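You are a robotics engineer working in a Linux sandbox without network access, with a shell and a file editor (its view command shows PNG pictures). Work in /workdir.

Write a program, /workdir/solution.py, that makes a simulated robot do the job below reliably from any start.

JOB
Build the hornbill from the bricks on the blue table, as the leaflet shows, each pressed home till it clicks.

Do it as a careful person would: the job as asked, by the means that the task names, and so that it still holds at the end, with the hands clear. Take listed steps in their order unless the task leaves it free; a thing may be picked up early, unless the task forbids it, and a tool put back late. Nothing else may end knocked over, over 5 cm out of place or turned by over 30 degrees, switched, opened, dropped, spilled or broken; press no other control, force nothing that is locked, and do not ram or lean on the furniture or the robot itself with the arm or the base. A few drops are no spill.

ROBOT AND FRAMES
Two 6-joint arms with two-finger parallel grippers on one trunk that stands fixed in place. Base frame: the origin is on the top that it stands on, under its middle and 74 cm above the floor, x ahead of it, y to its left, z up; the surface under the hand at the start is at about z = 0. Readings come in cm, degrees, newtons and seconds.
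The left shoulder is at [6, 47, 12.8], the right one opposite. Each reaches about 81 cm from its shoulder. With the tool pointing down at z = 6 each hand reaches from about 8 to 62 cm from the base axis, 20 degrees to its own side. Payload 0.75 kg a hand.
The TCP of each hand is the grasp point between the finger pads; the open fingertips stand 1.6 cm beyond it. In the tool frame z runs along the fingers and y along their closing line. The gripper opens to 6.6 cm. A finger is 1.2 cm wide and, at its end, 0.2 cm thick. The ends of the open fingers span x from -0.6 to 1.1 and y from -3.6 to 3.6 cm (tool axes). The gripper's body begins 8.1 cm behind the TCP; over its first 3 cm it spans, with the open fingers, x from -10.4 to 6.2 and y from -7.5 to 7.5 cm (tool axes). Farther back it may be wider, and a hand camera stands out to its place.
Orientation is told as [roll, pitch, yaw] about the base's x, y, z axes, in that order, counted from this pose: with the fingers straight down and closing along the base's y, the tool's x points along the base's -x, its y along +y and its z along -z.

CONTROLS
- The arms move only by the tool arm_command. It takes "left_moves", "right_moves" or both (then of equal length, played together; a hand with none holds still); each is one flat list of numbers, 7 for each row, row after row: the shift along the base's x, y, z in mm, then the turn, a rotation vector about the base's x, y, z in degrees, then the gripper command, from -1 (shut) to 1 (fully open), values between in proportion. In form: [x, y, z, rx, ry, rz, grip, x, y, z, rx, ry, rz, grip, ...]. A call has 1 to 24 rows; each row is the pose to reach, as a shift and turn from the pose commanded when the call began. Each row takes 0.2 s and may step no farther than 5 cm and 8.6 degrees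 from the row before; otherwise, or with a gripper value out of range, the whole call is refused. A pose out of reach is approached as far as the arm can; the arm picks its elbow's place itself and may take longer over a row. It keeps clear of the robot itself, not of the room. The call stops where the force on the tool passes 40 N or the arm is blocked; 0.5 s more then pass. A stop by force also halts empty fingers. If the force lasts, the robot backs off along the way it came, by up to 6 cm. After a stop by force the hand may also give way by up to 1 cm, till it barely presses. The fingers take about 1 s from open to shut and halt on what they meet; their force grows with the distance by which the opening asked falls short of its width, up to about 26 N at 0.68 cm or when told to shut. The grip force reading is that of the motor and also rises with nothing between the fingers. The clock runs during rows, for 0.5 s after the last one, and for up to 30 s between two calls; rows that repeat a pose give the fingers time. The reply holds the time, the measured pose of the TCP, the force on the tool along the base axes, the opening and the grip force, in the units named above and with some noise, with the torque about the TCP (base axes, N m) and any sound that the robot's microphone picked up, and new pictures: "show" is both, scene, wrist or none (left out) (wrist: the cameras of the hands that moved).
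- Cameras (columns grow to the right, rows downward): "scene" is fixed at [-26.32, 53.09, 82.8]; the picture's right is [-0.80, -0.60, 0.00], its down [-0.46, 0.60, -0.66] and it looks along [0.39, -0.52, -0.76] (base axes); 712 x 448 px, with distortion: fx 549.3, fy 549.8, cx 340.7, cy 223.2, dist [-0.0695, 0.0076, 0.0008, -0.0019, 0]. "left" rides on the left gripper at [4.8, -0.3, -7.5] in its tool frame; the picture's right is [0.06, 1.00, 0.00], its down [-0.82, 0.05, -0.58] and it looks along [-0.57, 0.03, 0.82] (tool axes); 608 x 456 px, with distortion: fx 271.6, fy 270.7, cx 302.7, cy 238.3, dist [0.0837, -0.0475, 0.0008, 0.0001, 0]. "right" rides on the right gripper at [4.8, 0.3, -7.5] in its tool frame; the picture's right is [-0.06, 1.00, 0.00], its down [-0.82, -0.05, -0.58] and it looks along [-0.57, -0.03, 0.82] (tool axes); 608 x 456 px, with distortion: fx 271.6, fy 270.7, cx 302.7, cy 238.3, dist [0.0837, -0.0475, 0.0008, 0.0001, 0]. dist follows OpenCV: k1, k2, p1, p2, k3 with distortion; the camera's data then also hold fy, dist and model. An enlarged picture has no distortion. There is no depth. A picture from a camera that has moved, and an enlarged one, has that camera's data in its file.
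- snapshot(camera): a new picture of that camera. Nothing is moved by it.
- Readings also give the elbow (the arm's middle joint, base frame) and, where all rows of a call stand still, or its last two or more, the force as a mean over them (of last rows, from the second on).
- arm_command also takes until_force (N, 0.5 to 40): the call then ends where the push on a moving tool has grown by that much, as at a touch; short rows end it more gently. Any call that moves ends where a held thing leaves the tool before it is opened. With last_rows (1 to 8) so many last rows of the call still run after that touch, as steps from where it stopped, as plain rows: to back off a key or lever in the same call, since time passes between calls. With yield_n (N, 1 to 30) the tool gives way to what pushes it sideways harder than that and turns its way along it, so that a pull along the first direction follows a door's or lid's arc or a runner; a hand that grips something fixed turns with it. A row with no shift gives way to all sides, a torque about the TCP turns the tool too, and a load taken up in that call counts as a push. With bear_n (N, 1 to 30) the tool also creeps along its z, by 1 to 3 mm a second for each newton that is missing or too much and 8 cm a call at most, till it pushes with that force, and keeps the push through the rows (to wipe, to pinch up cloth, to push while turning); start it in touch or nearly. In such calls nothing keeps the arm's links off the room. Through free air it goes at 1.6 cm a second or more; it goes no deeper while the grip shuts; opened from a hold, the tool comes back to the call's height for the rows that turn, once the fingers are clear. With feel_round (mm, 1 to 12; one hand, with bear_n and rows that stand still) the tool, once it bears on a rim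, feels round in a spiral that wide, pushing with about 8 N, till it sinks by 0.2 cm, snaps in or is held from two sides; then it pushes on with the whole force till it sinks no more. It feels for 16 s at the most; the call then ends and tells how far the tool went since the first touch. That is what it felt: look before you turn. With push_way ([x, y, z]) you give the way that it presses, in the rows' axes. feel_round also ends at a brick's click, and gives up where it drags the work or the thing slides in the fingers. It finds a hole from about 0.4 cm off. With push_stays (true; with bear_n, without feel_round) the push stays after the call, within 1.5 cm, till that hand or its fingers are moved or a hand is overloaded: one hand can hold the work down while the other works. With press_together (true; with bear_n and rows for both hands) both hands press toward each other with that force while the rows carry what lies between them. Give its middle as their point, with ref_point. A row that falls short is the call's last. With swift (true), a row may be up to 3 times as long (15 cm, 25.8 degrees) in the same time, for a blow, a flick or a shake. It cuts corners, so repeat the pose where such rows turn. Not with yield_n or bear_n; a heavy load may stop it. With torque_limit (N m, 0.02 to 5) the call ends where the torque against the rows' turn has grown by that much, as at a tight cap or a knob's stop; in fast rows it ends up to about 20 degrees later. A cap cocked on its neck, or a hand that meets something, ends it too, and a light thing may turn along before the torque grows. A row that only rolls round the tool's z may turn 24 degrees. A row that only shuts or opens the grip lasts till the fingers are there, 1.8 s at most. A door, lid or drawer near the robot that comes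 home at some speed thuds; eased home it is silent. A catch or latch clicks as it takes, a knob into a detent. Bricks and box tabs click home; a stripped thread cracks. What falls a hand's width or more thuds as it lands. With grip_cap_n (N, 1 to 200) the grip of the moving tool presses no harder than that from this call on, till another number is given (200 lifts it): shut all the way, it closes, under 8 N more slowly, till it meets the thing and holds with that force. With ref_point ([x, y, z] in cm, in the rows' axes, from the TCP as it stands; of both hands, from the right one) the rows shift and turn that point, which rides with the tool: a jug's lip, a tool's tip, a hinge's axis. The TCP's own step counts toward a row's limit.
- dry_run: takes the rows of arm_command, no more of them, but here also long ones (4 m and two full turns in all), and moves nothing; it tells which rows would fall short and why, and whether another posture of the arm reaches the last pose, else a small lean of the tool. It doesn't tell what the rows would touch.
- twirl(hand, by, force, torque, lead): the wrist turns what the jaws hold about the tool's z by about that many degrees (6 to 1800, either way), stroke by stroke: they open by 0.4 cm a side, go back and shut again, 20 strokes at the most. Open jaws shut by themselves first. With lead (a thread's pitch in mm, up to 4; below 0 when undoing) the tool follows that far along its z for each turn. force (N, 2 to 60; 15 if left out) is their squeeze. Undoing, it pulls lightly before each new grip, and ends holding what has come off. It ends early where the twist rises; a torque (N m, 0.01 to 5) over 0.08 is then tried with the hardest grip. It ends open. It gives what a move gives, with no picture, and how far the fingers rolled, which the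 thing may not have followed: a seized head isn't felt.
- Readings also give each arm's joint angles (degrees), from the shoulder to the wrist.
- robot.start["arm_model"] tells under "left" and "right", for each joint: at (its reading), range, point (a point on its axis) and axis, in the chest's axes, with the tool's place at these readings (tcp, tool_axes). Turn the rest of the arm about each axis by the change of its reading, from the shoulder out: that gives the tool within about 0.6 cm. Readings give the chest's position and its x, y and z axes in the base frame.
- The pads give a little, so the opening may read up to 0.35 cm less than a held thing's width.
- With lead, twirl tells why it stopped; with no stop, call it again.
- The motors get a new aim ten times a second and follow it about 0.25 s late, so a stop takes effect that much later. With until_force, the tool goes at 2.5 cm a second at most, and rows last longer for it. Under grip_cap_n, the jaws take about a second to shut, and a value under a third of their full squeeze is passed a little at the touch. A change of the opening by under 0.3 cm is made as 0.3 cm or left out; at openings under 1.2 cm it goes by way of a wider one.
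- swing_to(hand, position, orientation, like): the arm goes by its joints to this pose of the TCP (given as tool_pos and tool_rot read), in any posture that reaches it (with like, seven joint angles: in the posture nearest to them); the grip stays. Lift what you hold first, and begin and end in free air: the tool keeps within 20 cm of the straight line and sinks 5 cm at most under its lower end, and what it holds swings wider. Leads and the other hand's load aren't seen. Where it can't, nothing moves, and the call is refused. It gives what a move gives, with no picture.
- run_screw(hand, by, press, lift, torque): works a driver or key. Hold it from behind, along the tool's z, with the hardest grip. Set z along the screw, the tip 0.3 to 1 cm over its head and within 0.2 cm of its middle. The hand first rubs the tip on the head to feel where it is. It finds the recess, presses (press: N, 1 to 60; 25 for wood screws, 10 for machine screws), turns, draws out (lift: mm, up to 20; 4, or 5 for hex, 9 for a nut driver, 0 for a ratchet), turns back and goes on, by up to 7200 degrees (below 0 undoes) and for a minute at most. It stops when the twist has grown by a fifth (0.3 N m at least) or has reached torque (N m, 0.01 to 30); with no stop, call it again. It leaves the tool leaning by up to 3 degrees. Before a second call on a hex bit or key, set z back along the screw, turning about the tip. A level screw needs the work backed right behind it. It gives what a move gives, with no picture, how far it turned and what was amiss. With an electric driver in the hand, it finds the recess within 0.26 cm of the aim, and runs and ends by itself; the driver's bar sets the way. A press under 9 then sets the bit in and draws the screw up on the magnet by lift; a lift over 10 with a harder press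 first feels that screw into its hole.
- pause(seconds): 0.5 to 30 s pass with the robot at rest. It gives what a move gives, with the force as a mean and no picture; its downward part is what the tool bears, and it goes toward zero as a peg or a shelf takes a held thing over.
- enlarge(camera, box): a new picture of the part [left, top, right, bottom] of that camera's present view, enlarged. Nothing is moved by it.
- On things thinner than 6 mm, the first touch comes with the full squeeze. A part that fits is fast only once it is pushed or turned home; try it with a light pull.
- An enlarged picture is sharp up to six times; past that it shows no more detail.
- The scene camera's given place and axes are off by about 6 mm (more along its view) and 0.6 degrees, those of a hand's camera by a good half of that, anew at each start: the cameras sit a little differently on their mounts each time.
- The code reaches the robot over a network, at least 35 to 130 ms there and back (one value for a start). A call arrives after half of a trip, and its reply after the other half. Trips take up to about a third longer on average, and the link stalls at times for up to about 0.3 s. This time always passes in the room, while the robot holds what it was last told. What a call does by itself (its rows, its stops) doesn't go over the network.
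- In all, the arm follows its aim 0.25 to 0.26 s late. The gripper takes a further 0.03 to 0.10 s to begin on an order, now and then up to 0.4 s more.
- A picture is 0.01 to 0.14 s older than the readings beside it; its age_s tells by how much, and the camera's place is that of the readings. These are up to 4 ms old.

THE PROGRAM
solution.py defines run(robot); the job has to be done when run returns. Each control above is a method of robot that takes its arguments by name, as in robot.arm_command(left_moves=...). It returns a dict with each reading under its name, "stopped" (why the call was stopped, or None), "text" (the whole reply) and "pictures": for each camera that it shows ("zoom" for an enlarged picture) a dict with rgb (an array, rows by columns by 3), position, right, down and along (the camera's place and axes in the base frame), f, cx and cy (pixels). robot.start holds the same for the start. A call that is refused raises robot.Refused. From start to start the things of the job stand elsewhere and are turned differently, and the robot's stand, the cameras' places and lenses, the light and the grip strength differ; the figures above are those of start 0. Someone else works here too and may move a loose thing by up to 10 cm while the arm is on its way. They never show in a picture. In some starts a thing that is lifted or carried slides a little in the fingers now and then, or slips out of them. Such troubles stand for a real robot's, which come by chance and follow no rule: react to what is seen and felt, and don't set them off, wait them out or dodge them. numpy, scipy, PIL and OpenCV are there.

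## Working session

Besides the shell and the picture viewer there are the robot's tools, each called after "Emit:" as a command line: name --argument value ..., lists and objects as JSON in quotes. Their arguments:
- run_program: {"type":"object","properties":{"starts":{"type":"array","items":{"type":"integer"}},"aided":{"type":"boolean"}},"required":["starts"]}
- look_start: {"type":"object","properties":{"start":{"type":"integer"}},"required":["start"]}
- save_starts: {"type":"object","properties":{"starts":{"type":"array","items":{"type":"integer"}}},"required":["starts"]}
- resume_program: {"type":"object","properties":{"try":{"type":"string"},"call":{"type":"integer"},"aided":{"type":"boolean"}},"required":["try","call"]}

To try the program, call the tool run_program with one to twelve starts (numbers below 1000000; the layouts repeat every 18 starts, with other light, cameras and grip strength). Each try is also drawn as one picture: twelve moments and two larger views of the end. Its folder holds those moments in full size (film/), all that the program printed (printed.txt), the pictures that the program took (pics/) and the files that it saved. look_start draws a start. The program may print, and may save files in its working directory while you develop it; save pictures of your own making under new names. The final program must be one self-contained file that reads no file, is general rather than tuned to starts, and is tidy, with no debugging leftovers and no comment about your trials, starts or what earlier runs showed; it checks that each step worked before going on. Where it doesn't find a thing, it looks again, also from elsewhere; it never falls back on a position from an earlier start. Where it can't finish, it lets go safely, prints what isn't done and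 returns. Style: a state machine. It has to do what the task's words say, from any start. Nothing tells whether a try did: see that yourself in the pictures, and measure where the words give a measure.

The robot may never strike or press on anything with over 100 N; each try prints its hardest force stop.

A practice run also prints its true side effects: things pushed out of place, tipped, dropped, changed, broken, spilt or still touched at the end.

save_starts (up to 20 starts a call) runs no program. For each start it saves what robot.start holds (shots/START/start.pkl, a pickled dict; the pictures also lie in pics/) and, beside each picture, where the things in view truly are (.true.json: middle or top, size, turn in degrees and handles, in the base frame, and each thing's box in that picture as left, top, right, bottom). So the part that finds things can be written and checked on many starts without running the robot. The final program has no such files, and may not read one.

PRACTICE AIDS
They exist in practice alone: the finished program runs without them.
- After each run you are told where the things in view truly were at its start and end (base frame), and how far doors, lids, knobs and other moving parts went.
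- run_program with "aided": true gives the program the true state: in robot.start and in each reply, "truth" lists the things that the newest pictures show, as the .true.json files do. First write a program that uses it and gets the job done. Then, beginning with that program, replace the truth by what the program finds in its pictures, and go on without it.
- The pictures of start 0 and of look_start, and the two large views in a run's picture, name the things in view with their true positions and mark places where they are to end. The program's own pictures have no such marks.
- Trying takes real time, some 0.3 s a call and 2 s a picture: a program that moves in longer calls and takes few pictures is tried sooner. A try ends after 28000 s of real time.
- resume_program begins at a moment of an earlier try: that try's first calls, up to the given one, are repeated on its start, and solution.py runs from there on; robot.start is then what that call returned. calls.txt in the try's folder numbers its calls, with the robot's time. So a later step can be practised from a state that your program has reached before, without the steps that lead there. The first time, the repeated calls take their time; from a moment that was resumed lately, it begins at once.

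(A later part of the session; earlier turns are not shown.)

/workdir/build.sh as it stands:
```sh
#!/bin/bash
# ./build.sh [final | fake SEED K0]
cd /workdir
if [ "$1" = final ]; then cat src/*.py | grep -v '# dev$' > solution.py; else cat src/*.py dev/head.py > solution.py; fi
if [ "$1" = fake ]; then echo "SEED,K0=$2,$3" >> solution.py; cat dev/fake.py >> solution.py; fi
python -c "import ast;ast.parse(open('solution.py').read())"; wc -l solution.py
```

Emit:
run_program --starts '[128,129,130,131,132,133,134,135,136,137]'

```text
start 128: the program ran to its end; ended at 712 s after 534 calls; force stops 0; side effects: none; picture: runs/036_start128/film.png
truly, at the start (base frame, cm): green base plate middle [16.0, 3.5, 0.5], turned -17.0 degrees; brown two-by-four brick middle [36.9, -30.4, 1.2], turned 65.0 degrees; white two-by-two sloped brick middle [28.5, 4.2, 1.2], turned 105.0 degrees; white two-by-three brick middle [4.4, -11.1, 1.2], turned 144.0 degrees; black two-by-two sloped brick middle [27.3, 18.8, 1.2], turned 77.0 degrees; black two-by-two brick middle [33.1, 13.9, 1.2], turned -66.0 degrees; black two-by-two sloped brick middle [27.4, -4.6, 1.2], turned 38.0 degrees; black two-by-two brick middle [34.5, -10.5, 1.2], turned -108.0 degrees; yellow two-by-three sloped brick middle [18.7, -21.2, 1.2], turned 89.0 degrees; red two-by-two sloped brick middle [9.3, 19.7, 1.2], turned 140.0 degrees; leaflet middle [53.6, -14.6, 13.3], turned -91.0 degrees
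truly, at the end (base frame, cm): green base plate middle [15.3, 4.0, 0.5], turned -16.0 degrees; brown two-by-four brick middle [15.3, 4.0, 1.8], turned -16.0 degrees; white two-by-two sloped brick middle [19.9, 2.7, 1.8], turned -16.0 degrees; white two-by-three brick middle [14.6, 4.2, 3.7], turned 164.0 degrees; black two-by-two sloped brick middle [16.9, 3.5, 5.7], turned -16.0 degrees; black two-by-two brick middle [15.3, 4.0, 7.6], turned -106.0 degrees; black two-by-two sloped brick middle [18.4, 3.1, 3.7], turned -16.0 degrees; black two-by-two brick middle [13.8, 4.4, 5.7], turned -16.0 degrees; yellow two-by-three sloped brick middle [11.5, 5.1, 7.6], turned 164.0 degrees; red two-by-two sloped brick middle [13.8, 4.4, 9.5], turned -16.0 degrees
The hornbill is built.
real 1206 cpu 87 strokes 46 halts 2

start 129: the program ran to its end; ended at 1001 s after 551 calls; force stops 1, the hardest at 58 N; side effects: hornbill is still touched; picture: runs/036_start129/film.png
truly, at the start (base frame, cm): green base plate middle [19.3, 4.5, 0.5], turned 37.0 degrees; brown two-by-four brick middle [14.0, -22.7, 1.2], turned -155.0 degrees; white two-by-two sloped brick middle [8.4, -6.8, 1.2], turned -141.0 degrees; white two-by-three brick middle [24.7, -7.7, 1.2], turned 99.0 degrees; black two-by-two sloped brick middle [4.9, 34.1, 1.2], turned 54.0 degrees; black two-by-two brick middle [7.1, 9.4, 1.2], turned 59.0 degrees; black two-by-two sloped brick middle [34.1, 16.4, 1.2], turned -147.0 degrees; black two-by-two brick middle [3.5, -27.0, 1.2], turned 142.0 degrees; yellow two-by-three sloped brick middle [18.6, -32.3, 1.2], turned 48.0 degrees; red two-by-two sloped brick middle [-1.8, 11.7, 1.2], turned 72.0 degrees; leaflet middle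 [45.8, -10.6, 13.3], turned -86.0 degrees
truly, at the end (base frame, cm): green base plate middle [22.3, 17.0, 0.6], turned 40.0 degrees; brown two-by-four brick middle [22.4, 17.0, 1.9], turned 40.0 degrees; white two-by-two sloped brick middle [18.7, 13.9, 1.9], turned -140.0 degrees; white two-by-three brick middle [23.0, 17.5, 3.8], turned 40.0 degrees; black two-by-two sloped brick middle [4.9, 34.1, 1.2], turned 54.0 degrees; black two-by-two brick middle [23.6, 18.0, 5.7], turned 40.0 degrees; black two-by-two sloped brick middle [19.9, 14.9, 3.8], turned -140.0 degrees; black two-by-two brick middle [3.5, -27.0, 1.2], turned 142.0 degrees; yellow two-by-three sloped brick middle [18.6, -32.3, 1.2], turned 48.0 degrees; red two-by-two sloped brick middle [-1.8, 11.7, 1.2], turned 72.0 degrees; leaflet middle [45.8, -10.6, 13.3], turned -86.0 degrees
The hand couldn't get clear: stopped in row 4 (left hand): the force on the tool passed its limit at 58 N (the readings are from after the stop); the commanded pose is now the measured one
Not done: the black 2x2 brick took too many tries. Still to go on: black 2x2 brick, black 2x2 slope, black 2x2 brick, yellow 2x3 slope, red 2x2 slope
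real 1348 cpu 153 strokes 31 halts 1

start 130: the program ran to its end; ended at 757 s after 551 calls; force stops 0; side effects: none; picture: runs/036_start130/film.png
truly, at the start (base frame, cm): green base plate middle [22.9, -11.5, 0.5], turned -110.0 degrees; brown two-by-four brick middle [33.6, -15.6, 1.2], turned 72.0 degrees; white two-by-two sloped brick middle [29.8, 1.0, 1.2], turned -139.0 degrees; white two-by-three brick middle [27.7, -39.9, 1.2], turned 31.0 degrees; black two-by-two sloped brick middle [19.0, 11.3, 1.2], turned 5.0 degrees; black two-by-two brick middle [22.1, 2.0, 1.2], turned 145.0 degrees; black two-by-two sloped brick middle [30.3, 12.0, 1.2], turned -51.0 degrees; black two-by-two brick middle [21.6, -33.0, 1.2], turned -25.0 degrees; yellow two-by-three sloped brick middle [5.1, -11.1, 1.2], turned 15.0 degrees; red two-by-two sloped brick middle [8.0, 26.3, 1.2], turned 12.0 degrees; leaflet middle [50.2, -4.7, 13.3], turned -90.0 degrees
truly, at the end (base frame, cm): green base plate middle [20.9, -14.9, 0.5], turned -106.0 degrees; brown two-by-four brick middle [20.9, -14.9, 1.8], turned 74.0 degrees; white two-by-two sloped brick middle [19.5, -19.5, 1.8], turned -106.0 degrees; white two-by-three brick middle [21.1, -14.1, 3.7], turned 74.0 degrees; black two-by-two sloped brick middle [20.0, -18.0, 3.7], turned -106.0 degrees; black two-by-two brick middle [20.9, -14.9, 7.6], turned 164.0 degrees; black two-by-two sloped brick middle [20.4, -16.4, 5.7], turned -106.0 degrees; black two-by-two brick middle [21.3, -13.4, 5.7], turned -16.0 degrees; yellow two-by-three sloped brick middle [22.0, -11.1, 7.6], turned 74.0 degrees; red two-by-two sloped brick middle [21.3, -13.4, 9.5], turned -106.0 degrees
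The hornbill is built.
real 1212 cpu 61 strokes 51 halts 2

start 131: the program ran to its end; ended at 1051 s after 814 calls; force stops 0; side effects: none; picture: runs/036_start131/film.png
truly, at the start (base frame, cm): green base plate middle [21.8, 6.4, 0.5], turned -114.0 degrees; brown two-by-four brick middle [14.9, -12.9, 1.2], turned 94.0 degrees; white two-by-two sloped brick middle [22.7, 27.1, 1.2], turned -150.0 degrees; white two-by-three brick middle [22.9, -12.0, 1.2], turned 101.0 degrees; black two-by-two sloped brick middle [19.2, 36.3, 1.2], turned -96.0 degrees; black two-by-two brick middle [9.9, 19.3, 1.2], turned 33.0 degrees; black two-by-two sloped brick middle [34.1, 22.0, 1.2], turned -171.0 degrees; black two-by-two brick middle [-0.7, -10.0, 1.2], turned -118.0 degrees; yellow two-by-three sloped brick middle [33.6, -26.0, 1.2], turned -117.0 degrees; red two-by-two sloped brick middle [9.5, 24.9, 1.2], turned 96.0 degrees; leaflet middle [53.6, 2.6, 13.3], turned -86.0 degrees
truly, at the end (base frame, cm): green base plate middle [20.8, 10.3, 0.5], turned -115.0 degrees; brown two-by-four brick middle [20.8, 10.2, 1.8], turned 65.0 degrees; white two-by-two sloped brick middle [18.8, 5.9, 1.8], turned -115.0 degrees; white two-by-three brick middle [21.1, 11.0, 3.7], turned -115.0 degrees; black two-by-two sloped brick middle [20.1, 8.8, 5.7], turned -115.0 degrees; black two-by-two brick middle [21.4, 11.7, 5.7], turned 155.0 degrees; black two-by-two sloped brick middle [19.4, 7.3, 3.7], turned -115.0 degrees; black two-by-two brick middle [20.7, 10.3, 7.6], turned 65.0 degrees; yellow two-by-three sloped brick middle [22.4, 13.9, 7.6], turned 65.0 degrees; red two-by-two sloped brick middle [21.4, 11.7, 9.5], turned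 -115.0 degrees
The hornbill is built.
real 1568 cpu 86 strokes 50 halts 6

start 132: the program ran to its end; ended at 565 s after 475 calls; force stops 15, the hardest at 56 N; side effects: hornbill is still touched; hornbill is still touched; hornbill is still touched; picture: runs/036_start132/film.png
truly, at the start (base frame, cm): green base plate middle [29.8, -4.7, 0.5], turned -10.0 degrees; brown two-by-four brick middle [22.2, -36.5, 1.2], turned 127.0 degrees; white two-by-two sloped brick middle [34.4, -16.2, 1.2], turned 95.0 degrees; white two-by-three brick middle [26.3, -21.0, 1.2], turned -166.0 degrees; black two-by-two sloped brick middle [27.8, 26.4, 1.2], turned 126.0 degrees; black two-by-two brick middle [24.4, 7.9, 1.2], turned -43.0 degrees; black two-by-two sloped brick middle [15.6, -6.8, 1.2], turned 20.0 degrees; black two-by-two brick middle [17.9, 2.3, 1.2], turned 107.0 degrees; yellow two-by-three sloped brick middle [13.7, -26.9, 1.2], turned -11.0 degrees; red two-by-two sloped brick middle [8.6, -10.8, 1.2], turned -117.0 degrees; leaflet middle [53.6, -11.5, 13.3], turned -99.0 degrees
truly, at the end (base frame, cm): green base plate middle [31.7, -34.4, 0.5], turned 101.0 degrees; white two-by-two sloped brick middle [30.8, -29.7, 1.8], turned 101.0 degrees; white two-by-three brick middle [31.9, -35.2, 3.7], turned 101.0 degrees; black two-by-two sloped brick middle [43.1, -4.8, 0.6], turned -101.0 degrees; black two-by-two brick middle [24.4, 7.9, 1.2], turned -43.0 degrees; black two-by-two sloped brick middle [31.1, -31.2, 3.7], turned 101.0 degrees; black two-by-two brick middle [32.0, -36.0, 5.7], turned 11.0 degrees; yellow two-by-three sloped brick middle [13.5, -26.4, 1.2], turned -11.0 degrees; red two-by-two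 sloped brick middle [8.6, -10.8, 1.2], turned -117.0 degrees; leaflet middle [55.3, -9.8, 13.3], turned -97.0 degrees
The hand couldn't get clear: stopped in row 3 (right hand): the force on the tool passed its limit at 42 N (the readings are from after the stop); the commanded pose is now the measured one
Not done: the black 2x2 slope took too many tries. Still to go on: black 2x2 slope, black 2x2 brick, yellow 2x3 slope, red 2x2 slope
real 1027 cpu 67 strokes 24 halts 18

start 133: the program ran to its end; ended at 891 s after 650 calls; force stops 0; side effects: none; picture: runs/036_start133/film.png
truly, at the start (base frame, cm): green base plate middle [17.3, -11.1, 0.5], turned -125.0 degrees; brown two-by-four brick middle [34.5, -17.2, 1.2], turned -148.0 degrees; white two-by-two sloped brick middle [39.4, 5.8, 1.2], turned 105.0 degrees; white two-by-three brick middle [29.3, -5.6, 1.2], turned 16.0 degrees; black two-by-two sloped brick middle [35.4, 29.0, 1.2], turned -127.0 degrees; black two-by-two brick middle [35.7, 11.3, 1.2], turned 169.0 degrees; black two-by-two sloped brick middle [17.9, 2.7, 1.2], turned 85.0 degrees; black two-by-two brick middle [34.7, -26.0, 1.2], turned 156.0 degrees; yellow two-by-three sloped brick middle [3.1, -19.7, 1.2], turned 138.0 degrees; red two-by-two sloped brick middle [32.8, 16.8, 1.2], turned 159.0 degrees; leaflet middle [61.9, 5.3, 13.3], turned -88.0 degrees
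truly, at the end (base frame, cm): green base plate middle [16.4, -15.3, 0.5], turned -122.0 degrees; brown two-by-four brick middle [16.4, -15.3, 1.8], turned -122.0 degrees; white two-by-two sloped brick middle [13.9, -19.4, 1.8], turned -122.0 degrees; white two-by-three brick middle [16.9, -14.6, 3.7], turned 58.0 degrees; black two-by-two sloped brick middle [15.6, -16.7, 5.7], turned -122.0 degrees; black two-by-two brick middle [16.4, -15.3, 7.6], turned -32.0 degrees; black two-by-two sloped brick middle [14.7, -18.0, 3.7], turned -122.0 degrees; yellow two-by-three sloped brick middle [18.6, -11.9, 7.6], turned 58.0 degrees; red two-by-two sloped brick middle [17.3, -13.9, 9.5], turned -122.0 degrees
The hornbill is built.
real 1395 cpu 68 strokes 59 halts 2

start 134: the program ran to its end; ended at 437 s after 359 calls; force stops 16, the hardest at 50 N; side effects: hornbill is still touched; hornbill is still touched; picture: runs/036_start134/film.png
truly, at the start (base frame, cm): green base plate middle [26.1, 9.5, 0.5], turned -88.0 degrees; brown two-by-four brick middle [24.6, -31.7, 1.2], turned -32.0 degrees; white two-by-two sloped brick middle [21.9, 26.1, 1.2], turned -47.0 degrees; white two-by-three brick middle [12.4, -0.4, 1.2], turned -135.0 degrees; black two-by-two sloped brick middle [21.0, -9.9, 1.2], turned 126.0 degrees; black two-by-two brick middle [33.2, 19.6, 1.2], turned 144.0 degrees; black two-by-two sloped brick middle [35.2, 31.8, 1.2], turned -102.0 degrees; black two-by-two brick middle [36.7, -32.9, 1.2], turned 104.0 degrees; yellow two-by-three sloped brick middle [26.4, -23.0, 1.2], turned -98.0 degrees; red two-by-two sloped brick middle [14.2, 14.3, 1.2], turned 3.0 degrees; leaflet middle [58.9, 2.0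, 13.3], turned -78.0 degrees
truly, at the end (base frame, cm): 
The hand couldn't get clear: stopped in row 4 (left hand): the force on the tool passed its limit at 41 N (the readings are from after the stop); the commanded pose is now the measured one
Not done: the black 2x2 brick took too many tries. Still to go on: black 2x2 brick, black 2x2 slope, black 2x2 brick, yellow 2x3 slope, red 2x2 slope
real 787 cpu 42 strokes 18 halts 16

start 135: the program ran to its end; ended at 841 s after 615 calls; force stops 0; side effects: none; picture: runs/036_start135/film.png
truly, at the start (base frame, cm): green base plate middle [39.3, -6.1, 0.5], turned 123.0 degrees; brown two-by-four brick middle [23.3, -19.8, 1.2], turned 108.0 degrees; white two-by-two sloped brick middle [17.4, -0.4, 1.2], turned -141.0 degrees; white two-by-three brick middle [40.1, -23.0, 1.2], turned 174.0 degrees; black two-by-two sloped brick middle [19.1, 8.4, 1.2], turned -75.0 degrees; black two-by-two brick middle [26.2, 12.7, 1.2], turned 8.0 degrees; black two-by-two sloped brick middle [27.2, -3.1, 1.2], turned -95.0 degrees; black two-by-two brick middle [18.3, -29.1, 1.2], turned -126.0 degrees; yellow two-by-three sloped brick middle [28.8, 2.4, 1.2], turned 178.0 degrees; red two-by-two sloped brick middle [32.6, 25.1, 1.2], turned 73.0 degrees; leaflet middle [62.2, 6.5, 13.3], turned -92.0 degrees
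truly, at the end (base frame, cm): green base plate middle [37.1, -8.3, 0.5], turned 127.0 degrees; brown two-by-four brick middle [37.1, -8.3, 1.8], turned 127.0 degrees; white two-by-two sloped brick middle [40.0, -12.1, 1.8], turned -53.0 degrees; white two-by-three brick middle [36.6, -7.6, 3.7], turned 127.0 degrees; black two-by-two sloped brick middle [38.0, -9.6, 5.7], turned -53.0 degrees; black two-by-two brick middle [37.1, -8.3, 7.6], turned -53.0 degrees; black two-by-two sloped brick middle [39.0, -10.8, 3.7], turned -53.0 degrees; black two-by-two brick middle [36.1, -7.0, 5.7], turned -53.0 degrees; yellow two-by-three sloped brick middle [34.6, -5.1, 7.6], turned 127.0 degrees; red two-by-two sloped brick middle [36.1, -7.0, 9.5], turned -53.0 degrees
The hornbill is built.
real 1293 cpu 80 strokes 46 halts 4

start 136: the program ran to its end; ended at 1369 s after 1082 calls; force stops 3, the hardest at 44 N; side effects: none; picture: runs/036_start136/film.png
truly, at the start (base frame, cm): green base plate middle [19.1, -8.2, 0.5], turned 20.0 degrees; brown two-by-four brick middle [19.5, -29.4, 1.2], turned 45.0 degrees; white two-by-two sloped brick middle [29.1, 2.8, 1.2], turned -97.0 degrees; white two-by-three brick middle [38.6, 0.1, 1.2], turned -76.0 degrees; black two-by-two sloped brick middle [32.3, 24.2, 1.2], turned 45.0 degrees; black two-by-two brick middle [24.4, 43.4, 1.2], turned -76.0 degrees; black two-by-two sloped brick middle [29.7, 9.1, 1.2], turned 31.0 degrees; black two-by-two brick middle [21.6, 15.0, 1.2], turned -44.0 degrees; yellow two-by-three sloped brick middle [16.6, 1.7, 1.2], turned -174.0 degrees; red two-by-two sloped brick middle [24.5, 27.6, 1.2], turned -41.0 degrees; leaflet middle [58.0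, 10.0, 13.3], turned -85.0 degrees
truly, at the end (base frame, cm): green base plate middle [36.9, -12.1, 0.5], turned 2.0 degrees; brown two-by-four brick middle [36.9, -12.1, 1.8], turned 2.0 degrees; white two-by-two sloped brick middle [32.1, -12.3, 1.8], turned -178.0 degrees; white two-by-three brick middle [37.6, -12.1, 3.7], turned -178.0 degrees; black two-by-two sloped brick middle [35.3, -12.1, 5.7], turned -178.0 degrees; black two-by-two brick middle [36.8, -12.1, 7.6], turned 92.0 degrees; black two-by-two sloped brick middle [33.7, -12.2, 3.7], turned -178.0 degrees; black two-by-two brick middle [38.4, -12.0, 5.7], turned 92.0 degrees; yellow two-by-three sloped brick middle [40.8, -11.9, 7.6], turned 2.0 degrees; red two-by-two sloped brick middle [38.4, -12.0, 9.5], turned -178.0 degrees
The hornbill is built.
real 1998 cpu 164 strokes 54 halts 6

start 137: the program ran to its end; ended at 1332 s after 1110 calls; force stops 2, the hardest at 47 N; side effects: none; picture: runs/036_start137/film.png
truly, at the start (base frame, cm): green base plate middle [27.4, 9.2, 0.5], turned 6.0 degrees; brown two-by-four brick middle [18.4, -21.5, 1.2], turned -105.0 degrees; white two-by-two sloped brick middle [30.6, 22.3, 1.2], turned 41.0 degrees; white two-by-three brick middle [45.7, -25.6, 1.2], turned -27.0 degrees; black two-by-two sloped brick middle [30.3, 45.2, 1.2], turned -80.0 degrees; black two-by-two brick middle [5.6, 12.9, 1.2], turned -15.0 degrees; black two-by-two sloped brick middle [30.4, -0.8, 1.2], turned -6.0 degrees; black two-by-two brick middle [18.5, -13.5, 1.2], turned -151.0 degrees; yellow two-by-three sloped brick middle [33.8, -19.4, 1.2], turned -56.0 degrees; red two-by-two sloped brick middle [17.2, 31.3, 1.2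], turned -45.0 degrees; leaflet middle [53.9, 0.4, 13.3], turned -86.0 degrees
truly, at the end (base frame, cm): green base plate middle [17.9, 13.5, 0.5], turned 145.0 degrees; brown two-by-four brick middle [17.9, 13.5, 1.8], turned -35.0 degrees; white two-by-two sloped brick middle [21.8, 10.7, 1.8], turned -35.0 degrees; white two-by-three brick middle [17.3, 14.0, 3.7], turned -35.0 degrees; black two-by-two sloped brick middle [20.5, 11.6, 3.7], turned -35.0 degrees; black two-by-two brick middle [16.6, 14.4, 5.7], turned -125.0 degrees; black two-by-two sloped brick middle [19.2, 12.6, 5.7], turned -35.0 degrees; black two-by-two brick middle [17.9, 13.5, 7.6], turned -35.0 degrees; yellow two-by-three sloped brick middle [14.7, 15.8, 7.6], turned 145.0 degrees; red two-by-two sloped brick middle [16.6, 14.4, 9.5], turned -35.0 degrees
The hornbill is built.
real 2022 cpu 177 strokes 49 halts 11
```

```bash
cd /workdir && ./build.sh && grep -c 'fake' solution.py; for s in 129 132 134; do echo "== $s"; python dev/sum.py 36 $s | cut -c1-720; done
```

```text
1917 solution.py
0
== 129
[0] step 1: prep SURV@6 <bro2x4b/R 0.65> vm app gr fit...... pr click25. H0.76/-0.38 TAMP@91 click30 H0.76/-0.38
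[100] step 2: <whi2x2s/R 5.67> app gr PUT@114 app gr fit... pr. H0.78/1.23 NOCLICK TAMP@149 click30 H0.76/0.17
[158] step 3: <whi2x3b/R 0.80> app gr fit........ pr click20. H0.81/0.25 TAMP@197 click30 H0.81/0.04
[206] step 4: <bla2x2s/L 1.68> vm app gr fit... pr click20. H0.90/-0.72 TAMP@242 click30 H0.91/-0.87
[251] step 5: <bla2x2b/R 1.26> vm <bla2x2b/L 1.72> vm <bla2x2b/R 1.32> vm <bla2x2b/L 1.72> vm <bla2x2b/R 1.33> vm <bla2x2b/L 1.72> vm <bla2x2b/R 1.32> vm <bla2x2b/L 1.72> vm <bla2x2b/R 1.32> vm <bla2x2b/L 1.72> vm <bla2x2b/R 1.32> vm <bla2x2b/L 1.72> vm <bla2x2b/R 1.31> vm <bla2x2b/L 1.72> vm <bla2x2b/R 1.30> vm <bla2x2b/L 1.72> vm <bla2x2b/R 1.34> vm <bla2x2b/L 1.72> vm <bla2x2b/R 1.33> vm <bla2x2b/L 1.72> vm <bla2x2b/R 1.34> vm <bla2x2b/L 1.72> vm <bla2x2b/R 1.31> vm <bla2x2b/L 1.72> vm <bla2x …… vm app <bla2x2b/R 0.69> vm <bla2x2b/L 1.01> vm gr fit HALT@513(fake slip: the held thing left the tool) DROP@513 vm view_seat gr fit...... pr click15.
== 132
[0] step 1: prep SURV@6 <bro2x4b/R 0.50> vm app gr fit... pr click29. H0.85/-0.35 TAMP@89 click30 H0.87/-0.28
[98] step 2: <whi2x2s/R 0.70> app gr fit... pr click15. H0.87/0.11 TAMP@125 click30 H0.86/0.20
[134] step 3: <whi2x3b/R 0.50> app gr app gr fit HALT@165(fake slip: the held thing left the tool) DROP@165 vm view_seat look_round app gr fit...... pr click20. H0.88/0.28 TAMP@210 click30 H0.87/0.13
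[219] step 4: <bla2x2s/R 0.71> app gr fit. HALT@242(fake slip: the held thing left the tool) DROP@242 vm view_seat gr fit... pr. H0.92/-0.06 NOCLICK TAMP@271 click30 H0.93/-0.79
[280] step 5: <bla2x2b/R 0.50> app gr fit. HALT@301(fake slip: the held thing left the tool) DROP@301 vm view_seat TAMP@307 click30 H0.87/-0.25
[316] step 6: <bla2x2s/L 4.80> app gr PUT@332 <bla2x2s/R 1.37> app gr fit. HALT@370(fake slip: the held thing left the tool) DROP@370 vm view_seat gr fit. back_off. PUT@392 ! pop, click', 'stopped in row 4 (right hand): the force on the tool passed its limit at 42 N (the readings are from after the stop); the commanded pose is now the measured one@396 HALT@396(row 4 (right hand): the force on the tool passed its limit a) REC@396 PUT@397 HALT@402(row 2 (right hand): the force on the tool passed i …… (right hand): the force on the tool passed its limit a) REC@463 PUT@464 HALT@469(row 5 (right hand): the force on the tool passed its limit a) REC@469
== 134
[0] step 1: prep SURV@7 <bro2x4b/R 4.50> app gr PUT@38 <bro2x4b/L 1.10> vm app gr fit... pr click29. H0.86/-0.29 TAMP@84 click30 H0.83/-0.30
[93] step 2: <whi2x2s/L 0.50> app gr fit... pr click15. H0.88/0.31 TAMP@120 click30 H0.86/0.26
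[129] step 3: <whi2x3b/L 1.05> app gr fit... pr click20. H0.87/0.31 TAMP@158 click30 H0.89/0.27
[167] step 4: <bla2x2s/L 0.50> app gr fit... pr click20. H0.85/-0.55 TAMP@198 click30 H0.85/-1.17
[207] step 5: <bla2x2b/L 0.50> app gr fit HALT@226(fake slip: the held thing left the tool) DROP@226 vm view_seat TAMP@232 H0.30/-18.12 NOCLICK H0.27/-18.12 NOCLICK DROP@247 vm view_seat gr fit. back_off. PUT@270 HALT@275(row 1 (left hand): the force on the tool passed its limit at) REC@275 PUT@276 HALT@281(row 5 (left hand): the force on the tool passed its limit at) REC@281 PUT@282 HALT@287(row 8 (left hand): the force on the tool passed its limit at) REC@287 PUT@288 HALT@293(row 5 (left hand) …… w 4 (left hand): the force on the tool passed its limit at 41 N (the readings are from after the stop); the commanded pose is now the measured one@359
```

```bash
cd /workdir && awk '$1>=251 && $1<=282' runs/036_start129/log.txt | cut -c1-170; echo ...; awk '$1>=510' runs/036_start129/log.txt | cut -c1-190 | grep -v ' hold \| sight ' | tail -50
```

```text
 251   sight 0.88 [-0.01 0.22 -0.01 -0.04 0.06 -0.39]
 251   HOME 0.91 [0.35 -0.04 -0.87] [-0.08 -0.55 -0.20] True
 251 state choose left 4
 255 plan black 2x2 brick right 1.26 [98.89 19.54 0.75 -46.87 0.00 0.00]   
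 255 state view_model right 4
 259 seen right green base plate [0.00 0.00 0.00] 0.71 [18.73 5.02 -0.02] 36.93 0.11
 259 learn green base plate [-0.12 1.31 0.08] lean [1.26 1.93 0.00] 0.12
 259 state choose right 4
 263 plan black 2x2 brick left 1.72 [-89.04 37.97 0.75 147.90 0.00 0.00]   
 263 state view_model left 4
 267 seen left green base plate [0.00 0.00 0.00] 0.74 [18.94 3.71 -0.06] 36.40 0.51
 267 learn green base plate [0.20 -1.19 -0.53] lean [1.94 1.20 0.00] -0.21
 267 state choose left 4
 271 plan black 2x2 brick right 1.32 [98.89 19.54 0.75 -46.87 0.00 0.00]   
 271 state view_model right 4
 275 seen right green base plate [0.00 0.00 0.00] 0.71 [18.73 5.03 0.02] 36.92 0.07
 275 learn green base plate [-0.18 1.17 0.52] lean [1.25 2.00 0.00] 0.10
 275 state choose right 4
 279 plan black 2x2 brick left 1.72 [-89.04 37.97 0.75 147.90 0.00 0.00]   
 279 state view_model left 4
...
 512 FAKE 4 [-0.14 0.05 3.56] [1.35 1.19 -0.36]
 513 HALT fake slip: the held thing left the tool
 513 state dropped left 4
 515 state view_model left 4
 518 seen left green base plate [0.00 0.00 0.00] 0.58 [18.83 3.65 -0.06] 36.31 0.93
 518 learn green base plate [0.07 0.01 -0.10] lean [1.96 1.22 0.00] -0.22
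 518 state view_seat left 4
 519   ON SEAT 0.88 [0.87 3.57 3.30] [-0.41 -0.40 -6.66]
 519 state choose left 4
 520 plan black 2x2 brick left 1.04 [-71.35 44.15 5.56 101.00 -0.12 -0.56]   
 520 state grasp left 4
 523 learn black 2x2 brick [-0.09 -0.14 0.40] lean [1.96 1.22 0.00] -0.22
 523   off [-0.68 -0.19 -3.54]
 525 learn black 2x2 brick [0.03 0.02 -0.04] lean [1.96 1.22 0.00] -0.22
 525   off [0.38 0.18 0.15]
 527 learn black 2x2 brick [-0.00 0.00 0.23] lean [1.96 1.22 0.00] -0.22
 527   off [0.19 -0.00 0.02]
 528   gap 3.04
 530 state deliver left 4
 530 state fit_on left 4
 533   MISS [1.88 -1.07 40.03] [-0.07 -0.40 -0.44] F [-2.00 4.70 -1.20] lag [1.49 0.33 0.08]
 533 learn green base plate [-0.02 0.01 0.00] lean [1.89 1.30 0.00] -0.23
 535   MISS [-1.65 -0.25 7.39] [-0.37 0.37 -0.43] F [0.30 -1.70 1.60] lag [-1.01 -1.32 -1.54]
 537   MISS [-0.46 -0.52 3.78] [-0.19 -0.14 0.06] F [0.70 -0.70 6.60] lag [-0.26 -0.85 1.57]
 539   MISS [-0.39 0.58 3.83] [0.09 -0.04 -0.02] F [0.50 1.40 5.40] lag [-0.58 0.27 1.99]
 541   MISS [-0.42 -0.59 3.80] [0.03 0.07 -0.09] F [0.90 -0.60 6.40] lag [0.07 -0.41 1.83]
 543   MISS [0.10 -0.21 3.42] [-0.05 0.29 0.04] F [-0.10 0.80 5.10] lag [-0.19 -0.39 1.22]
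 543 state press left 4
 544   push 10 [-0.30 -3.50 8.40] 0.22 
 545    >> ['heard: click']
 545   push 15 [-1.00 1.00 9.20] -0.04 click
 547   MISS [0.33 0.17 -0.32] [0.15 0.02 0.21] F [-0.30 -0.50 1.80] lag [0.09 1.95 -0.30]
 547 spot cost 0.02
 551    >> ['stopped in row 4 (left hand): the force on the tool passed its limit at 58 N (the readings are from after the stop); the commanded pose is now the measured one']
```

```bash
cd /workdir && awk '$1>=368 && $1<=402' runs/036_start132/log.txt | cut -c1-190; echo ......; awk '$1>=224 && $1<=276' runs/036_start134/log.txt | cut -c1-190
```

```text
 369 FAKE 5 [1.02 -0.04 2.87] [0.00 -0.94 0.88]
 370 HALT fake slip: the held thing left the tool
 370 state dropped right 5
 372 state view_model right 5
 375 seen right green base plate [0.00 0.00 0.00] 0.74 [28.91 -7.38 -0.08] 170.65 0.18
 375 learn green base plate [0.03 -0.09 0.28] lean [-1.79 -0.88 0.00] -0.13
 375 state view_seat right 5
 376   ON SEAT 0.87 [15.13 0.57 -17.26] [0.02 -0.13 -0.12]
 376 state choose right 5
 377 plan black 2x2 slope right 0.87 [56.54 46.95 3.50 -66.00 -0.00 -0.13]   
 377 state grasp right 5
 380   sight 0.90 [-0.02 0.06 -0.15 0.51 1.68 -0.29]
 380 learn black 2x2 slope [-0.02 0.06 -0.29] lean [-1.79 -0.88 0.00] -0.13
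 380   off [0.10 -0.39 -3.48]
 382   sight 0.87 [-0.05 0.01 -0.02 -0.14 0.90 0.06]
 382 learn black 2x2 slope [-0.05 0.01 0.06] lean [-1.79 -0.88 0.00] -0.13
 382   off [0.20 0.07 0.05]
 384   sight 0.91 [0.04 0.02 0.01 0.18 -0.51 -0.04]
 384 learn black 2x2 slope [0.04 0.02 -0.04] lean [-1.79 -0.88 0.00] -0.13
 384   off [-0.04 -0.04 -0.04]
 385   gap 3.04
 387   hold 0.69 [-0.08 -0.01 -0.05 -0.11 -2.30 -0.75] [-0.20 0.02 0.68]
 387 state deliver right 5
 387 state fit_on right 5
 390   hold 0.68 [0.06 0.02 -0.09 -0.62 0.24 -0.20] [-0.15 0.00 0.58]
 390   sight 0.20 [0.08 0.42 -0.14 -0.39 -0.06 -0.11]
 390   row 0.25
 390   MISS [5.89 1.73 41.15] [0.61 0.33 -0.02] F [0.50 0.50 -3.70] lag [-1.29 1.77 0.21]
 390 state back_off right 5
 392   hold 0.67 [-0.02 -0.05 0.03 0.97 -0.20 0.53] [-0.16 0.04 0.61]
 392   sight 0.18 [0.37 -0.13 0.20 0.31 -0.30 -1.61]
 392   row 0.22
 392   MISS [6.09 1.27 40.87] [-0.39 0.14 -0.50] F [0.90 -0.20 -4.20] lag [-0.20 -0.13 -0.20]
 392 state put_down right 5
 392 spot cost 0.01
 395   hold 0.71 [0.03 0.07 -0.04 -1.17 0.11 -0.79] [-0.14 -0.02 0.57]
 396    >> ['heard: pop, click', 'stopped in row 4 (right hand): the force on the tool passed its limit at 42 N (the readings are from after the stop); the commanded pose is now the measured
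 396 HALT stopped in row 4 (right hand): the force on the tool passed its limit at 42 N (the readings are from after the stop); the commanded pose is now the measured one
 396 state recover right 5
 397 state choose right 5
 397 state deliver right 5
 397 state put_down right 5
 397 spot cost 0.01
 400   hold 0.63 [-0.07 -0.06 0.17 2.05 3.53 0.49] [-0.24 0.02 0.73]
 402    >> ['stopped in row 2 (right hand): the force on the tool passed its limit at 49 N (the readings are from after the stop); the commanded pose is now the measured one']
 402 HALT stopped in row 2 (right hand): the force on the tool passed its limit at 49 N (the readings are from after the stop); the commanded pose is now the measured one
 402 state recover right 5
......
 225 FAKE 4 [0.78 -1.32 3.46] [-0.38 -0.72 -6.01]
 226 HALT fake slip: the held thing left the tool
 226 state dropped left 4
 228 state view_model left 4
 231 seen left green base plate [0.00 0.00 0.00] 0.73 [24.92 10.79 -0.06] 92.10 0.93
 231 learn green base plate [0.01 0.10 -0.59] lean [2.82 -0.08 0.00] 0.01
 231 state view_seat left 4
 232   ON SEAT 0.73 [0.86 0.47 -18.12] [-0.02 0.20 -0.32]
 232 state tamp left 4
 237   push 30 [-0.70 1.20 14.20] -1.21 
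 238   push 35 [1.50 -0.40 20.00] -1.21 
 239   push 38 [0.90 0.00 22.80] -1.22 
 240   push 50 [-0.40 2.40 33.20] -1.22 
 244 state inspect left 4
 245   sight 0.70 [0.17 0.04 0.06 -0.21 -0.17 0.72]
 245   HOME 0.30 [0.86 0.47 -18.12] [-0.02 0.20 -0.32] False
 247   sight 0.70 [0.12 0.05 0.18 -0.19 -0.14 0.37]
 247   HOME 0.27 [0.86 0.47 -18.12] [-0.02 0.20 -0.32] False
 247 state dropped left 4
 249 state view_model left 4
 252 seen left green base plate [0.00 0.00 0.00] 0.74 [25.07 11.02 0.02] 92.13 0.09
 252 learn green base plate [-0.03 0.08 0.04] lean [2.88 -0.01 0.00] -0.01
 252 state view_seat left 4
 253   ON SEAT 0.76 [0.47 0.77 -17.97] [0.10 0.31 -0.21]
 253 state choose left 4
 254 plan black 2x2 brick left 0.89 [-61.08 39.20 3.43 -27.00 -0.32 0.09]   
 254 state grasp left 4
 258   sight 0.89 [0.29 -0.11 -0.11 0.82 -0.96 0.55]
 258 learn black 2x2 brick [0.29 -0.11 0.55] lean [2.88 -0.01 0.00] -0.01
 258   off [0.23 0.00 -4.32]
 260   sight 0.88 [0.01 -0.00 -0.03 -0.07 0.62 0.54]
 260 learn black 2x2 brick [0.01 -0.00 0.54] lean [2.88 -0.01 0.00] -0.01
 260   off [0.17 -0.16 0.52]
 262   sight 0.85 [0.03 -0.05 0.03 -0.08 -0.24 0.09]
 262 learn black 2x2 brick [0.03 -0.05 0.09] lean [2.88 -0.01 0.00] -0.01
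 262   off [-0.05 -0.21 0.27]
 264   sight 0.87 [0.02 -0.01 0.02 -0.13 0.11 -0.12]
 264 learn black 2x2 brick [0.02 -0.01 -0.12] lean [2.88 -0.01 0.00] -0.01
 264   off [0.01 -0.03 0.02]
 265   gap 3.04
 267   hold 0.85 [0.01 0.01 -0.00 -0.52 0.03 -0.28] [0.06 0.01 0.55]
 267 state deliver left 4
 267 state fit_on left 4
 268   hold 0.85 [-0.00 -0.00 -0.00 0.03 -0.00 0.02] [-0.06 -0.01 0.55]
 268   sight 0.25 [0.08 -0.05 -0.16 -0.54 -0.41 1.28]
 268   row 0.24
 268   MISS [1.31 -2.40 6.54] [1.68 -1.51 -179.04] F [-0.10 0.60 -4.40] lag [1.98 2.54 0.33]
 268 state back_off left 4
 270   hold 0.81 [0.00 -0.00 -0.00 0.06 -0.03 0.00] [-0.06 -0.01 0.55]
 270   sight 0.28 [0.07 -0.07 -0.14 -0.84 -0.32 1.19]
 270   row 0.29
 270   MISS [1.32 -2.39 6.55] [1.63 -1.42 -179.04] F [0.60 0.90 -3.40] lag [0.43 -0.80 0.84]
 270 state put_down left 4
 270 spot cost 0.01
 273   hold 0.86 [0.00 -0.00 0.00 0.07 0.11 0.09] [-0.06 -0.00 0.55]
 275    >> ['stopped in row 1 (left hand): the force on the tool passed its limit at 40 N (the readings are from after the stop); the commanded pose is now the measured one']
 275 HALT stopped in row 1 (left hand): the force on the tool passed its limit at 40 N (the readings are from after the stop); the commanded pose is now the measured one
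 275 state recover left 4
 276 state choose left 4
 276 state deliver left 4
 276 state put_down left 4
 276 spot cost 0.01
```

```bash
cd /workdir && cat src/e_plan.py
```

```text
# ----------------------------------------------------------------------------
# What stands where, and what room the hands have
# ----------------------------------------------------------------------------

GRIP_HEIGHT = 0.75        # of the fingertips over a brick's foot
CARRY_HEIGHT = 5.5        # of the fingertips over the table
LOOK_BACK, AIM_BACK = 8.0, 3.4            # the hand's distances from a brick for its first and second look
HOVER = 4.0               # of a brick over its seat
SPARE_REACH = 1.5         # nearer than this to full stretch an arm can't be relied on
DETOUR = 4.0              # the strain that is worth putting a brick down to take it anew


class Thing:
    """A part on the table. seen_by is the arm that measured it from near by, if one has."""

    def __init__(self, kind, place, seen_by=None):
        self.kind, self.place, self.seen_by = kind, place, seen_by
        self.visits = 0                    # how often a hand has come to measure it

    def distance_to(self, point):
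        return norm(self.place[:2, 3] - point[:2])


def standing(kind, place):
    """The brick as it stands after it is let go at this place, if it falls onto its foot."""
    own = place @ kind.rest
    return Thing(kind.upright, flat_pose(*own[:2, 3], yaw_of(turn_onto(own[:3, 2], UP) @ own[:3, :3])))


class Post:
    """An upright cylinder, for the parts of the robot that stand on the table."""

    def __init__(self, radius, top):
        self.radius, self.top = radius, top

    def distance(self, points):
        return np.maximum(np.hypot(points[..., 0], points[..., 1]) - self.radius, points[..., 2] - self.top)


def lattice(xs, ys, heights):
    return np.array([(x, y, -height) for x in xs for y in ys for height in heights], float)


def hand_points(gap):
    """Points all over the hand, in the grip's frame."""
    fingers = [lattice(np.linspace(-0.53 - 0.36 * h, 0.53 + 0.14 * h, 3), gap / 2 + np.array([0, 0.2 + 0.55 * h]), [h])
               for h in (0, 0.8, 1.6, 2.4, 3.4, 4.4)]
    fingers.append(lattice((-3.0, -0.7, 1.6), gap / 2 + np.array([0.6, 2.2, 3.8]), (5.5, 7, 8.5)))
    fingers = np.concatenate(fingers)
    return np.concatenate([fingers, fingers * (1, -1, 1),
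                           lattice((3.5, 6.0), (-1.5, 1.5), (7.8, 11)),                     # camera
                           lattice((-4, -0.5, 3), np.linspace(-7.6, 7.6, 7), (9.7, 13)),    # rail
                           lattice((-11, -7.5), (-3, 3), (11, 15, 19)),                     # bracket
                           lattice((-4, 4), (-4, 4), (16, 20, 25))])                        # wrist


HAND_BODY = hand_points(FULL_GAP)[hand_points(FULL_GAP)[:, 2] < -5]


def opening_for(kind, grip_on_brick):
    """The gap between the fingers with which they go down round a brick."""
    return min(FULL_GAP, np.ptp(kind.hull @ grip_on_brick[:3, 1]) + 2.0)


def backed(grip, distance):
    return grip @ pose(pos=(0, 0, -distance))


def hand_turn(yaw, pitch=0, roll=0):
    """The hand's axes; a pitch above zero lowers its camera."""
    return turn([0, 0, yaw]) @ FINGERS_DOWN @ turn([0, -pitch, 0]) @ turn([roll, 0, 0])


def squared(kind, hold):
    """The pose that a brick takes as the fingers shut on it: square to them and in their middle."""
    axes = (hold @ kind.rest)[:3, :3]
    across = axes[:, np.argmax(np.abs(axes[1]))]
    hold = pose(turn_onto(across * np.sign(across[1]), (0, 1, 0))) @ hold
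    span = carry(hold, kind.hull)[:, 1]
    return pose(pos=(0, -(span.min() + span.max()) / 2, 0)) @ hold


def setting_down(kind, hold):
    """How awkward it is to set a held brick down as upright as can be, and the grip's pose for it (at yaw 0).

    The long brick can't be gripped by its ends, so from its side it is first stood on one.
    """
    top, options = kind.rest[:3, 0 if kind.long > 3 and abs(kind.rest[2, 1]) > 0.5 else 2], []
    for pitch in range(-45, 69):
        grip = pose(hand_turn(0, pitch))
        leaning = angle_between((grip @ hold)[:3, :3] @ top, UP)
        foot = carry(grip @ hold, kind.hull)[:, 2].min()
        drop = max(0, foot + 1.0 - carry(grip, HAND_BODY)[:, 2].min())
        options.append((0.05 * max(0, leaning - 20) + 0.01 * leaning + 0.25 * drop, raised(grip, drop - foot)))
    return min(options, key=lambda option: option[0])


@cache
def grips_on(kind):
    """The ways to take a brick, as (awkwardness, pose of the grip in the brick's frame)."""
    grips = []
    if kind.upright is not kind:           # a tipped one is taken with the hand pitched the other way
        on_side = abs(kind.rest[2, 1]) > 0.5
        across = kind.rest[:3, 1 if not on_side else 0 if kind.long < 4 else 2]
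        spot = carry(kind.rest, (0, 0, 0.55)) if on_side and kind.sloped else kind.middle
        for yaw in np.degrees(np.arctan2(across[1], across[0])) + np.array([-90, 90]):
            for pitch in (-38, -25, -10, 10, 25, 38, 48):
                grip = pose(hand_turn(yaw, pitch), spot)
                grip = backed(grip, -np.clip(spot[2] - 0.9, 0, 0.2 if on_side and kind.sloped else 0.5))
                grips.append((setting_down(kind, inverse(grip))[0] + 0.005 * abs(pitch), grip))
        return grips
    for yaw in (0, 180) if kind.long > 3 else (0, 90, 180, 270):
        endwise = yaw % 180 == 90 and kind.period != 90
        spot = (0, 0, 0.3 if kind.sloped else GRIP_HEIGHT) if endwise else (kind.grip, 0, GRIP_HEIGHT)
        for pitch in (0, -15, 15, -28, 28):
            for roll in (0,) if endwise else (0, -14, 14):
                awkward = 0.04 * abs(pitch) + 0.15 * abs(roll) + endwise * (4.0 if kind.sloped else 1.0)
                grips.append((awkward, pose(hand_turn(yaw, pitch, roll), spot + 0.15 * UP * bool(roll))))
    return grips


def faces_camera(hold):
    """Whether a held brick has its +x end toward the hand's camera, and so hides more of its seat."""
    return hold[0, 0] > 0


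def holds_for(step, hold):
    """A held brick's poses in the grip's frame, one for each way round that it can go onto its seat."""
    for twin in step.kind.twins():
        grip = inverse(hold @ twin)
        along, height = grip[0, 3] - step.kind.grip, grip[2, 3]
        least, most = (-0.4, 0.4 if step.kind.long == 3 else 0.55) if step.beside else (-0.6, 0.6)
        square = abs(grip[1, 1]) > 0.99 and angle_between(grip[:3, 2], -UP) < 10
        if square and least < along < most and 0.35 < height < 1.3:
            yield hold @ twin


class Table:
    """What is known of the things on the table."""

    def __init__(self, arms):
        self.arms = arms
        self.bricks, self.model, self.leaflet = [], None, None
        self.built = 0
        self.refused = []                  # (arm, pose) to which no way was found
        self.posts = [(Post(4.5, 13), np.eye(4), 0.0), (Post(2.5, 99), np.eye(4), 0.0)]
        self.posts += [(Post(radius, top), flat_pose(*arm.shoulder[:2], 0), 0.0)
                       for arm in arms for radius, top in ((8.3, 13), (10.0, 0.5))]

    def obstacles(self, without=None, built=None):
        """Each as (shape, pose, margin). built below zero leaves the model out."""
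        built = self.built if built is None else built
        found = self.posts + [(brick.kind.solid, brick.place @ brick.kind.rest, 0.25)
                              for brick in self.bricks if brick is not without]
        if self.leaflet is not None:
            found.append((LEAFLET, self.leaflet, 1.0))
        if self.model and built >= 0:
            found += [(solid, self.model.place @ seat, 0.4) for solid, seat in MODELS[built].parts]
        return found

    @staticmethod
    def room(grips, points, obstacles):
        """For each pose of the grip, the least room that these points of the hand have."""
        spots = points @ grips[:, :3, :3].transpose(0, 2, 1) + grips[:, None, :3, 3]
        room = np.full(len(grips), 9.0)
        for shape, place, margin in obstacles:
            near = np.linalg.norm(grips[:, :2, 3] - place[:2, 3], axis=1) < (45 if shape is LEAFLET else 28)
            if near.any():
                room[near] = np.minimum(room[near], shape.distance(carry(inverse(place), spots[near])).min(1) - margin)
        return room

    def strain(self, arm, grips, gap, obstacles):
        """How tight these poses are for the arm: 0 if they are easy, infinite if it can't take them."""
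        grips = np.array(grips)
        spare, wrist = arm.spare_reach(grips), abs(arm.stance(grips[0])[3])
        outward = grips[0, :2, 2] @ unit(grips[0, :2, 3] - arm.shoulder[:2])      # this straightens the wrist
        if spare < SPARE_REACH or wrist > WRIST_LIMIT or outward > 0.5 or carry(grips[0], HAND_BODY)[:, 2].min() < 0.5:
            return np.inf
        if any(other is arm and np.abs((grips - goal) * (10, 10, 10, 1)).max((1, 2)).min() < 2 for other, goal in self.refused):
            return np.inf
        room = self.room(grips, hand_points(gap), obstacles).min()
        if room < -1.0:
            return np.inf
        return 0.6 * max(0, 2 - room) + 5 * max(0, 0.2 - room) + 0.7 * max(0, 5 - spare) + 0.04 * max(0, wrist - 145)

    def seating(self, arm, step, hold):
        """The strain of putting a held brick onto its seat, and the hold that does it best."""
        options = [(np.inf, None)]
        for twin in holds_for(step, hold):
            grip = self.model.place @ step.seat @ inverse(twin)
            grips = [raised(grip, height) for height in (0, 2, HOVER)]
            poor_view = faces_camera(twin) * (5.0 if step.kind is YELLOW_SLOPE else 0 if step is STEPS[0] else 2.0)
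            options.append((self.strain(arm, grips, 4.4, self.obstacles(built=-1)) + poor_view, twin))
        return min(options, key=lambda option: option[0])

    def easiest_seating(self, step):
        """The least strain with which a step can be done at all, and the arm for it."""
        holds = [inverse(on_brick) for awkward, on_brick in grips_on(step.kind) if not awkward]
        return min(((self.seating(arm, step, hold)[0], arm) for arm in self.arms for hold in holds), key=lambda o: o[0])

    def pickings(self, brick, step=None, built=None, plain=False):
        """The ways to pick a brick up, as (cost, arm, grip); dearer if it can't go on to the step's seat."""
        obstacles, options = self.obstacles(brick, built), []
        least = min(self.easiest_seating(step)[0], 99) if step else 0
        for arm in self.arms:
            if brick.distance_to(arm.shoulder) > 70:
                continue
            for awkward, on_brick in grips_on(brick.kind):
                if plain and awkward > 0:
                    continue
                grip = brick.place @ on_brick
                grips = [backed(grip, distance) for distance in (0, 2, 4, 6, LOOK_BACK)]
                cost = awkward + self.strain(arm, grips, opening_for(brick.kind, on_brick), obstacles)
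                if step and cost < np.inf:
                    cost += min(DETOUR, self.seating(arm, step, inverse(on_brick))[0] - least)
                if cost < np.inf:
                    options.append((cost, arm, grip))
        return sorted(options, key=lambda option: option[0])

    def resting_grip(self, arm, kind, hold, taboo):
        """Where this arm can let go of a held brick so that it can be taken from there to its seat."""
        step = next(step for step in STEPS[self.built:] if step.kind is kind.upright)
        taker = self.easiest_seating(step)[1]
        spots = np.array([(x, y, 0) for x in np.arange(8, 52, 1.5) for y in np.arange(-42, 42.1, 1.5)])

        def beyond(point, distance):
            return np.linalg.norm(spots[:, :2] - point[:2], axis=1) - distance

        limits = [np.full(len(spots), 3.0 if kind.upright is kind else 6.0), beyond(np.zeros(2), 14),
                  beyond(self.model.place[:, 3], 11.5 if self.model.seen_by else 20)]
        limits += [beyond(brick.place[:, 3], 0.5 + kind.radius + brick.kind.radius) for brick in self.bricks]
        limits += [beyond(thing.place[:, 3], 4) for thing in taboo]
        limits += [-beyond(other.shoulder, 57) for other in (arm, taker)]
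        limits += [beyond(other.shoulder, 21) for other in self.arms]
        if self.leaflet is not None:
            limits.append(LEAFLET.distance(carry(inverse(self.leaflet), spots)) - 7)
        merit = np.min(limits, 0) - 0.02 * beyond(arm.pose[:, 3], 0) - 0.02 * beyond(self.model.place[:, 3], 0)
        obstacles, options, low = self.obstacles(), [(np.inf, None)], setting_down(kind, hold)[1]
        for _ in range(12):
            spot = spots[np.argmax(merit)]
            merit[beyond(spot, 2.5) < 0] = -np.inf
            for yaw in range(0, 360, 20):
                grip = flat_pose(*spot[:2], yaw) @ low
                grips = [grip, raised(grip, 2.5), *(backed(grip, distance) for distance in (2, 4, 6))]
                cost = self.strain(arm, grips, opening_for(kind, inverse(hold)), obstacles)
                cost += 0.002 * abs(arm.stance(grip)[3] - arm.stance(arm.pose)[3])
                cost += 3 * max(0, 0.5 - self.room(grip[None], carry(hold, kind.hull), obstacles)[0])
                if cost < options[0][0]:
                    onward = self.pickings(standing(kind, grip @ hold), step, STEPS.index(step), plain=True)
                    options.append((cost + (onward[0][0] if onward else 9), grip))
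                    options.sort(key=lambda option: option[0])
            if options[0][0] < 1.5:
                break
        note("spot cost", options[0][0])  # dev
        return options[0][1]

    def way(self, arm, goal, load=()):
        """Stances by which the arm gets to the goal with room to spare, with these points as its load."""
        a, b = arm.stance(arm.pose), arm.stance(goal)
        points, obstacles = np.concatenate([hand_points(arm.opening), np.reshape(load, (-1, 3))]), self.obstacles()

        def moved(stance, height, least=0, most=99):
            stance = np.r_[stance[0], np.clip(stance[1], least, most), max(stance[2], height), stance[3:]]
            return arm.within_reach(stance, SPARE_REACH)

        ways = [[]] if norm(goal[:3, 3] - arm.pose[:3, 3]) < 12 else []
        for height, radius in sorted(((h, r) for h in (CARRY_HEIGHT, 9, 13, 18, 24, 30) for r in (99, 44, 36, 28, 21)),
                                     key=lambda hr: 1.5 * hr[0] + max(0, a[1] - hr[1]) + max(0, b[1] - hr[1])):
            ways.append([moved(a, min(height, 13)), moved(a, height, 21, radius),
                         moved(b, height, 21, radius), moved(b, min(height, 13))])
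        tight = []
        for via in ways:
            grips = np.array([arm.pose] + arm.path([a, *via, b], 1.5, 10))
            if arm.spare_reach(grips[1:]) < min(SPARE_REACH, arm.spare_reach(grips[[0, -1]])) - 0.3:
                continue
            room, wanted = self.room(grips, points, obstacles), np.full(len(grips), 1.8)
            for end in (0, -1):
                wanted = np.minimum(wanted, room[end] + 0.3 * np.linalg.norm(grips[:, :3, 3] - grips[end, :3, 3], axis=1))
            lack, checks = (wanted - room).max(), grips[::-(len(grips) // 20 + 1)][::-1]
            if lack < 0.2 and arm.can_take(checks):
                return via
            if lack >= 0.2 and room.min() > min(0, room[0], room[-1]) - 0.5:
                tight.append((lack, via, checks))
        for _, via, checks in sorted(tight, key=lambda option: option[0])[:6]:
            if arm.can_take(checks):
                return via
        self.refused.append((arm, goal))
        raise Halted("there is no clear way")
```

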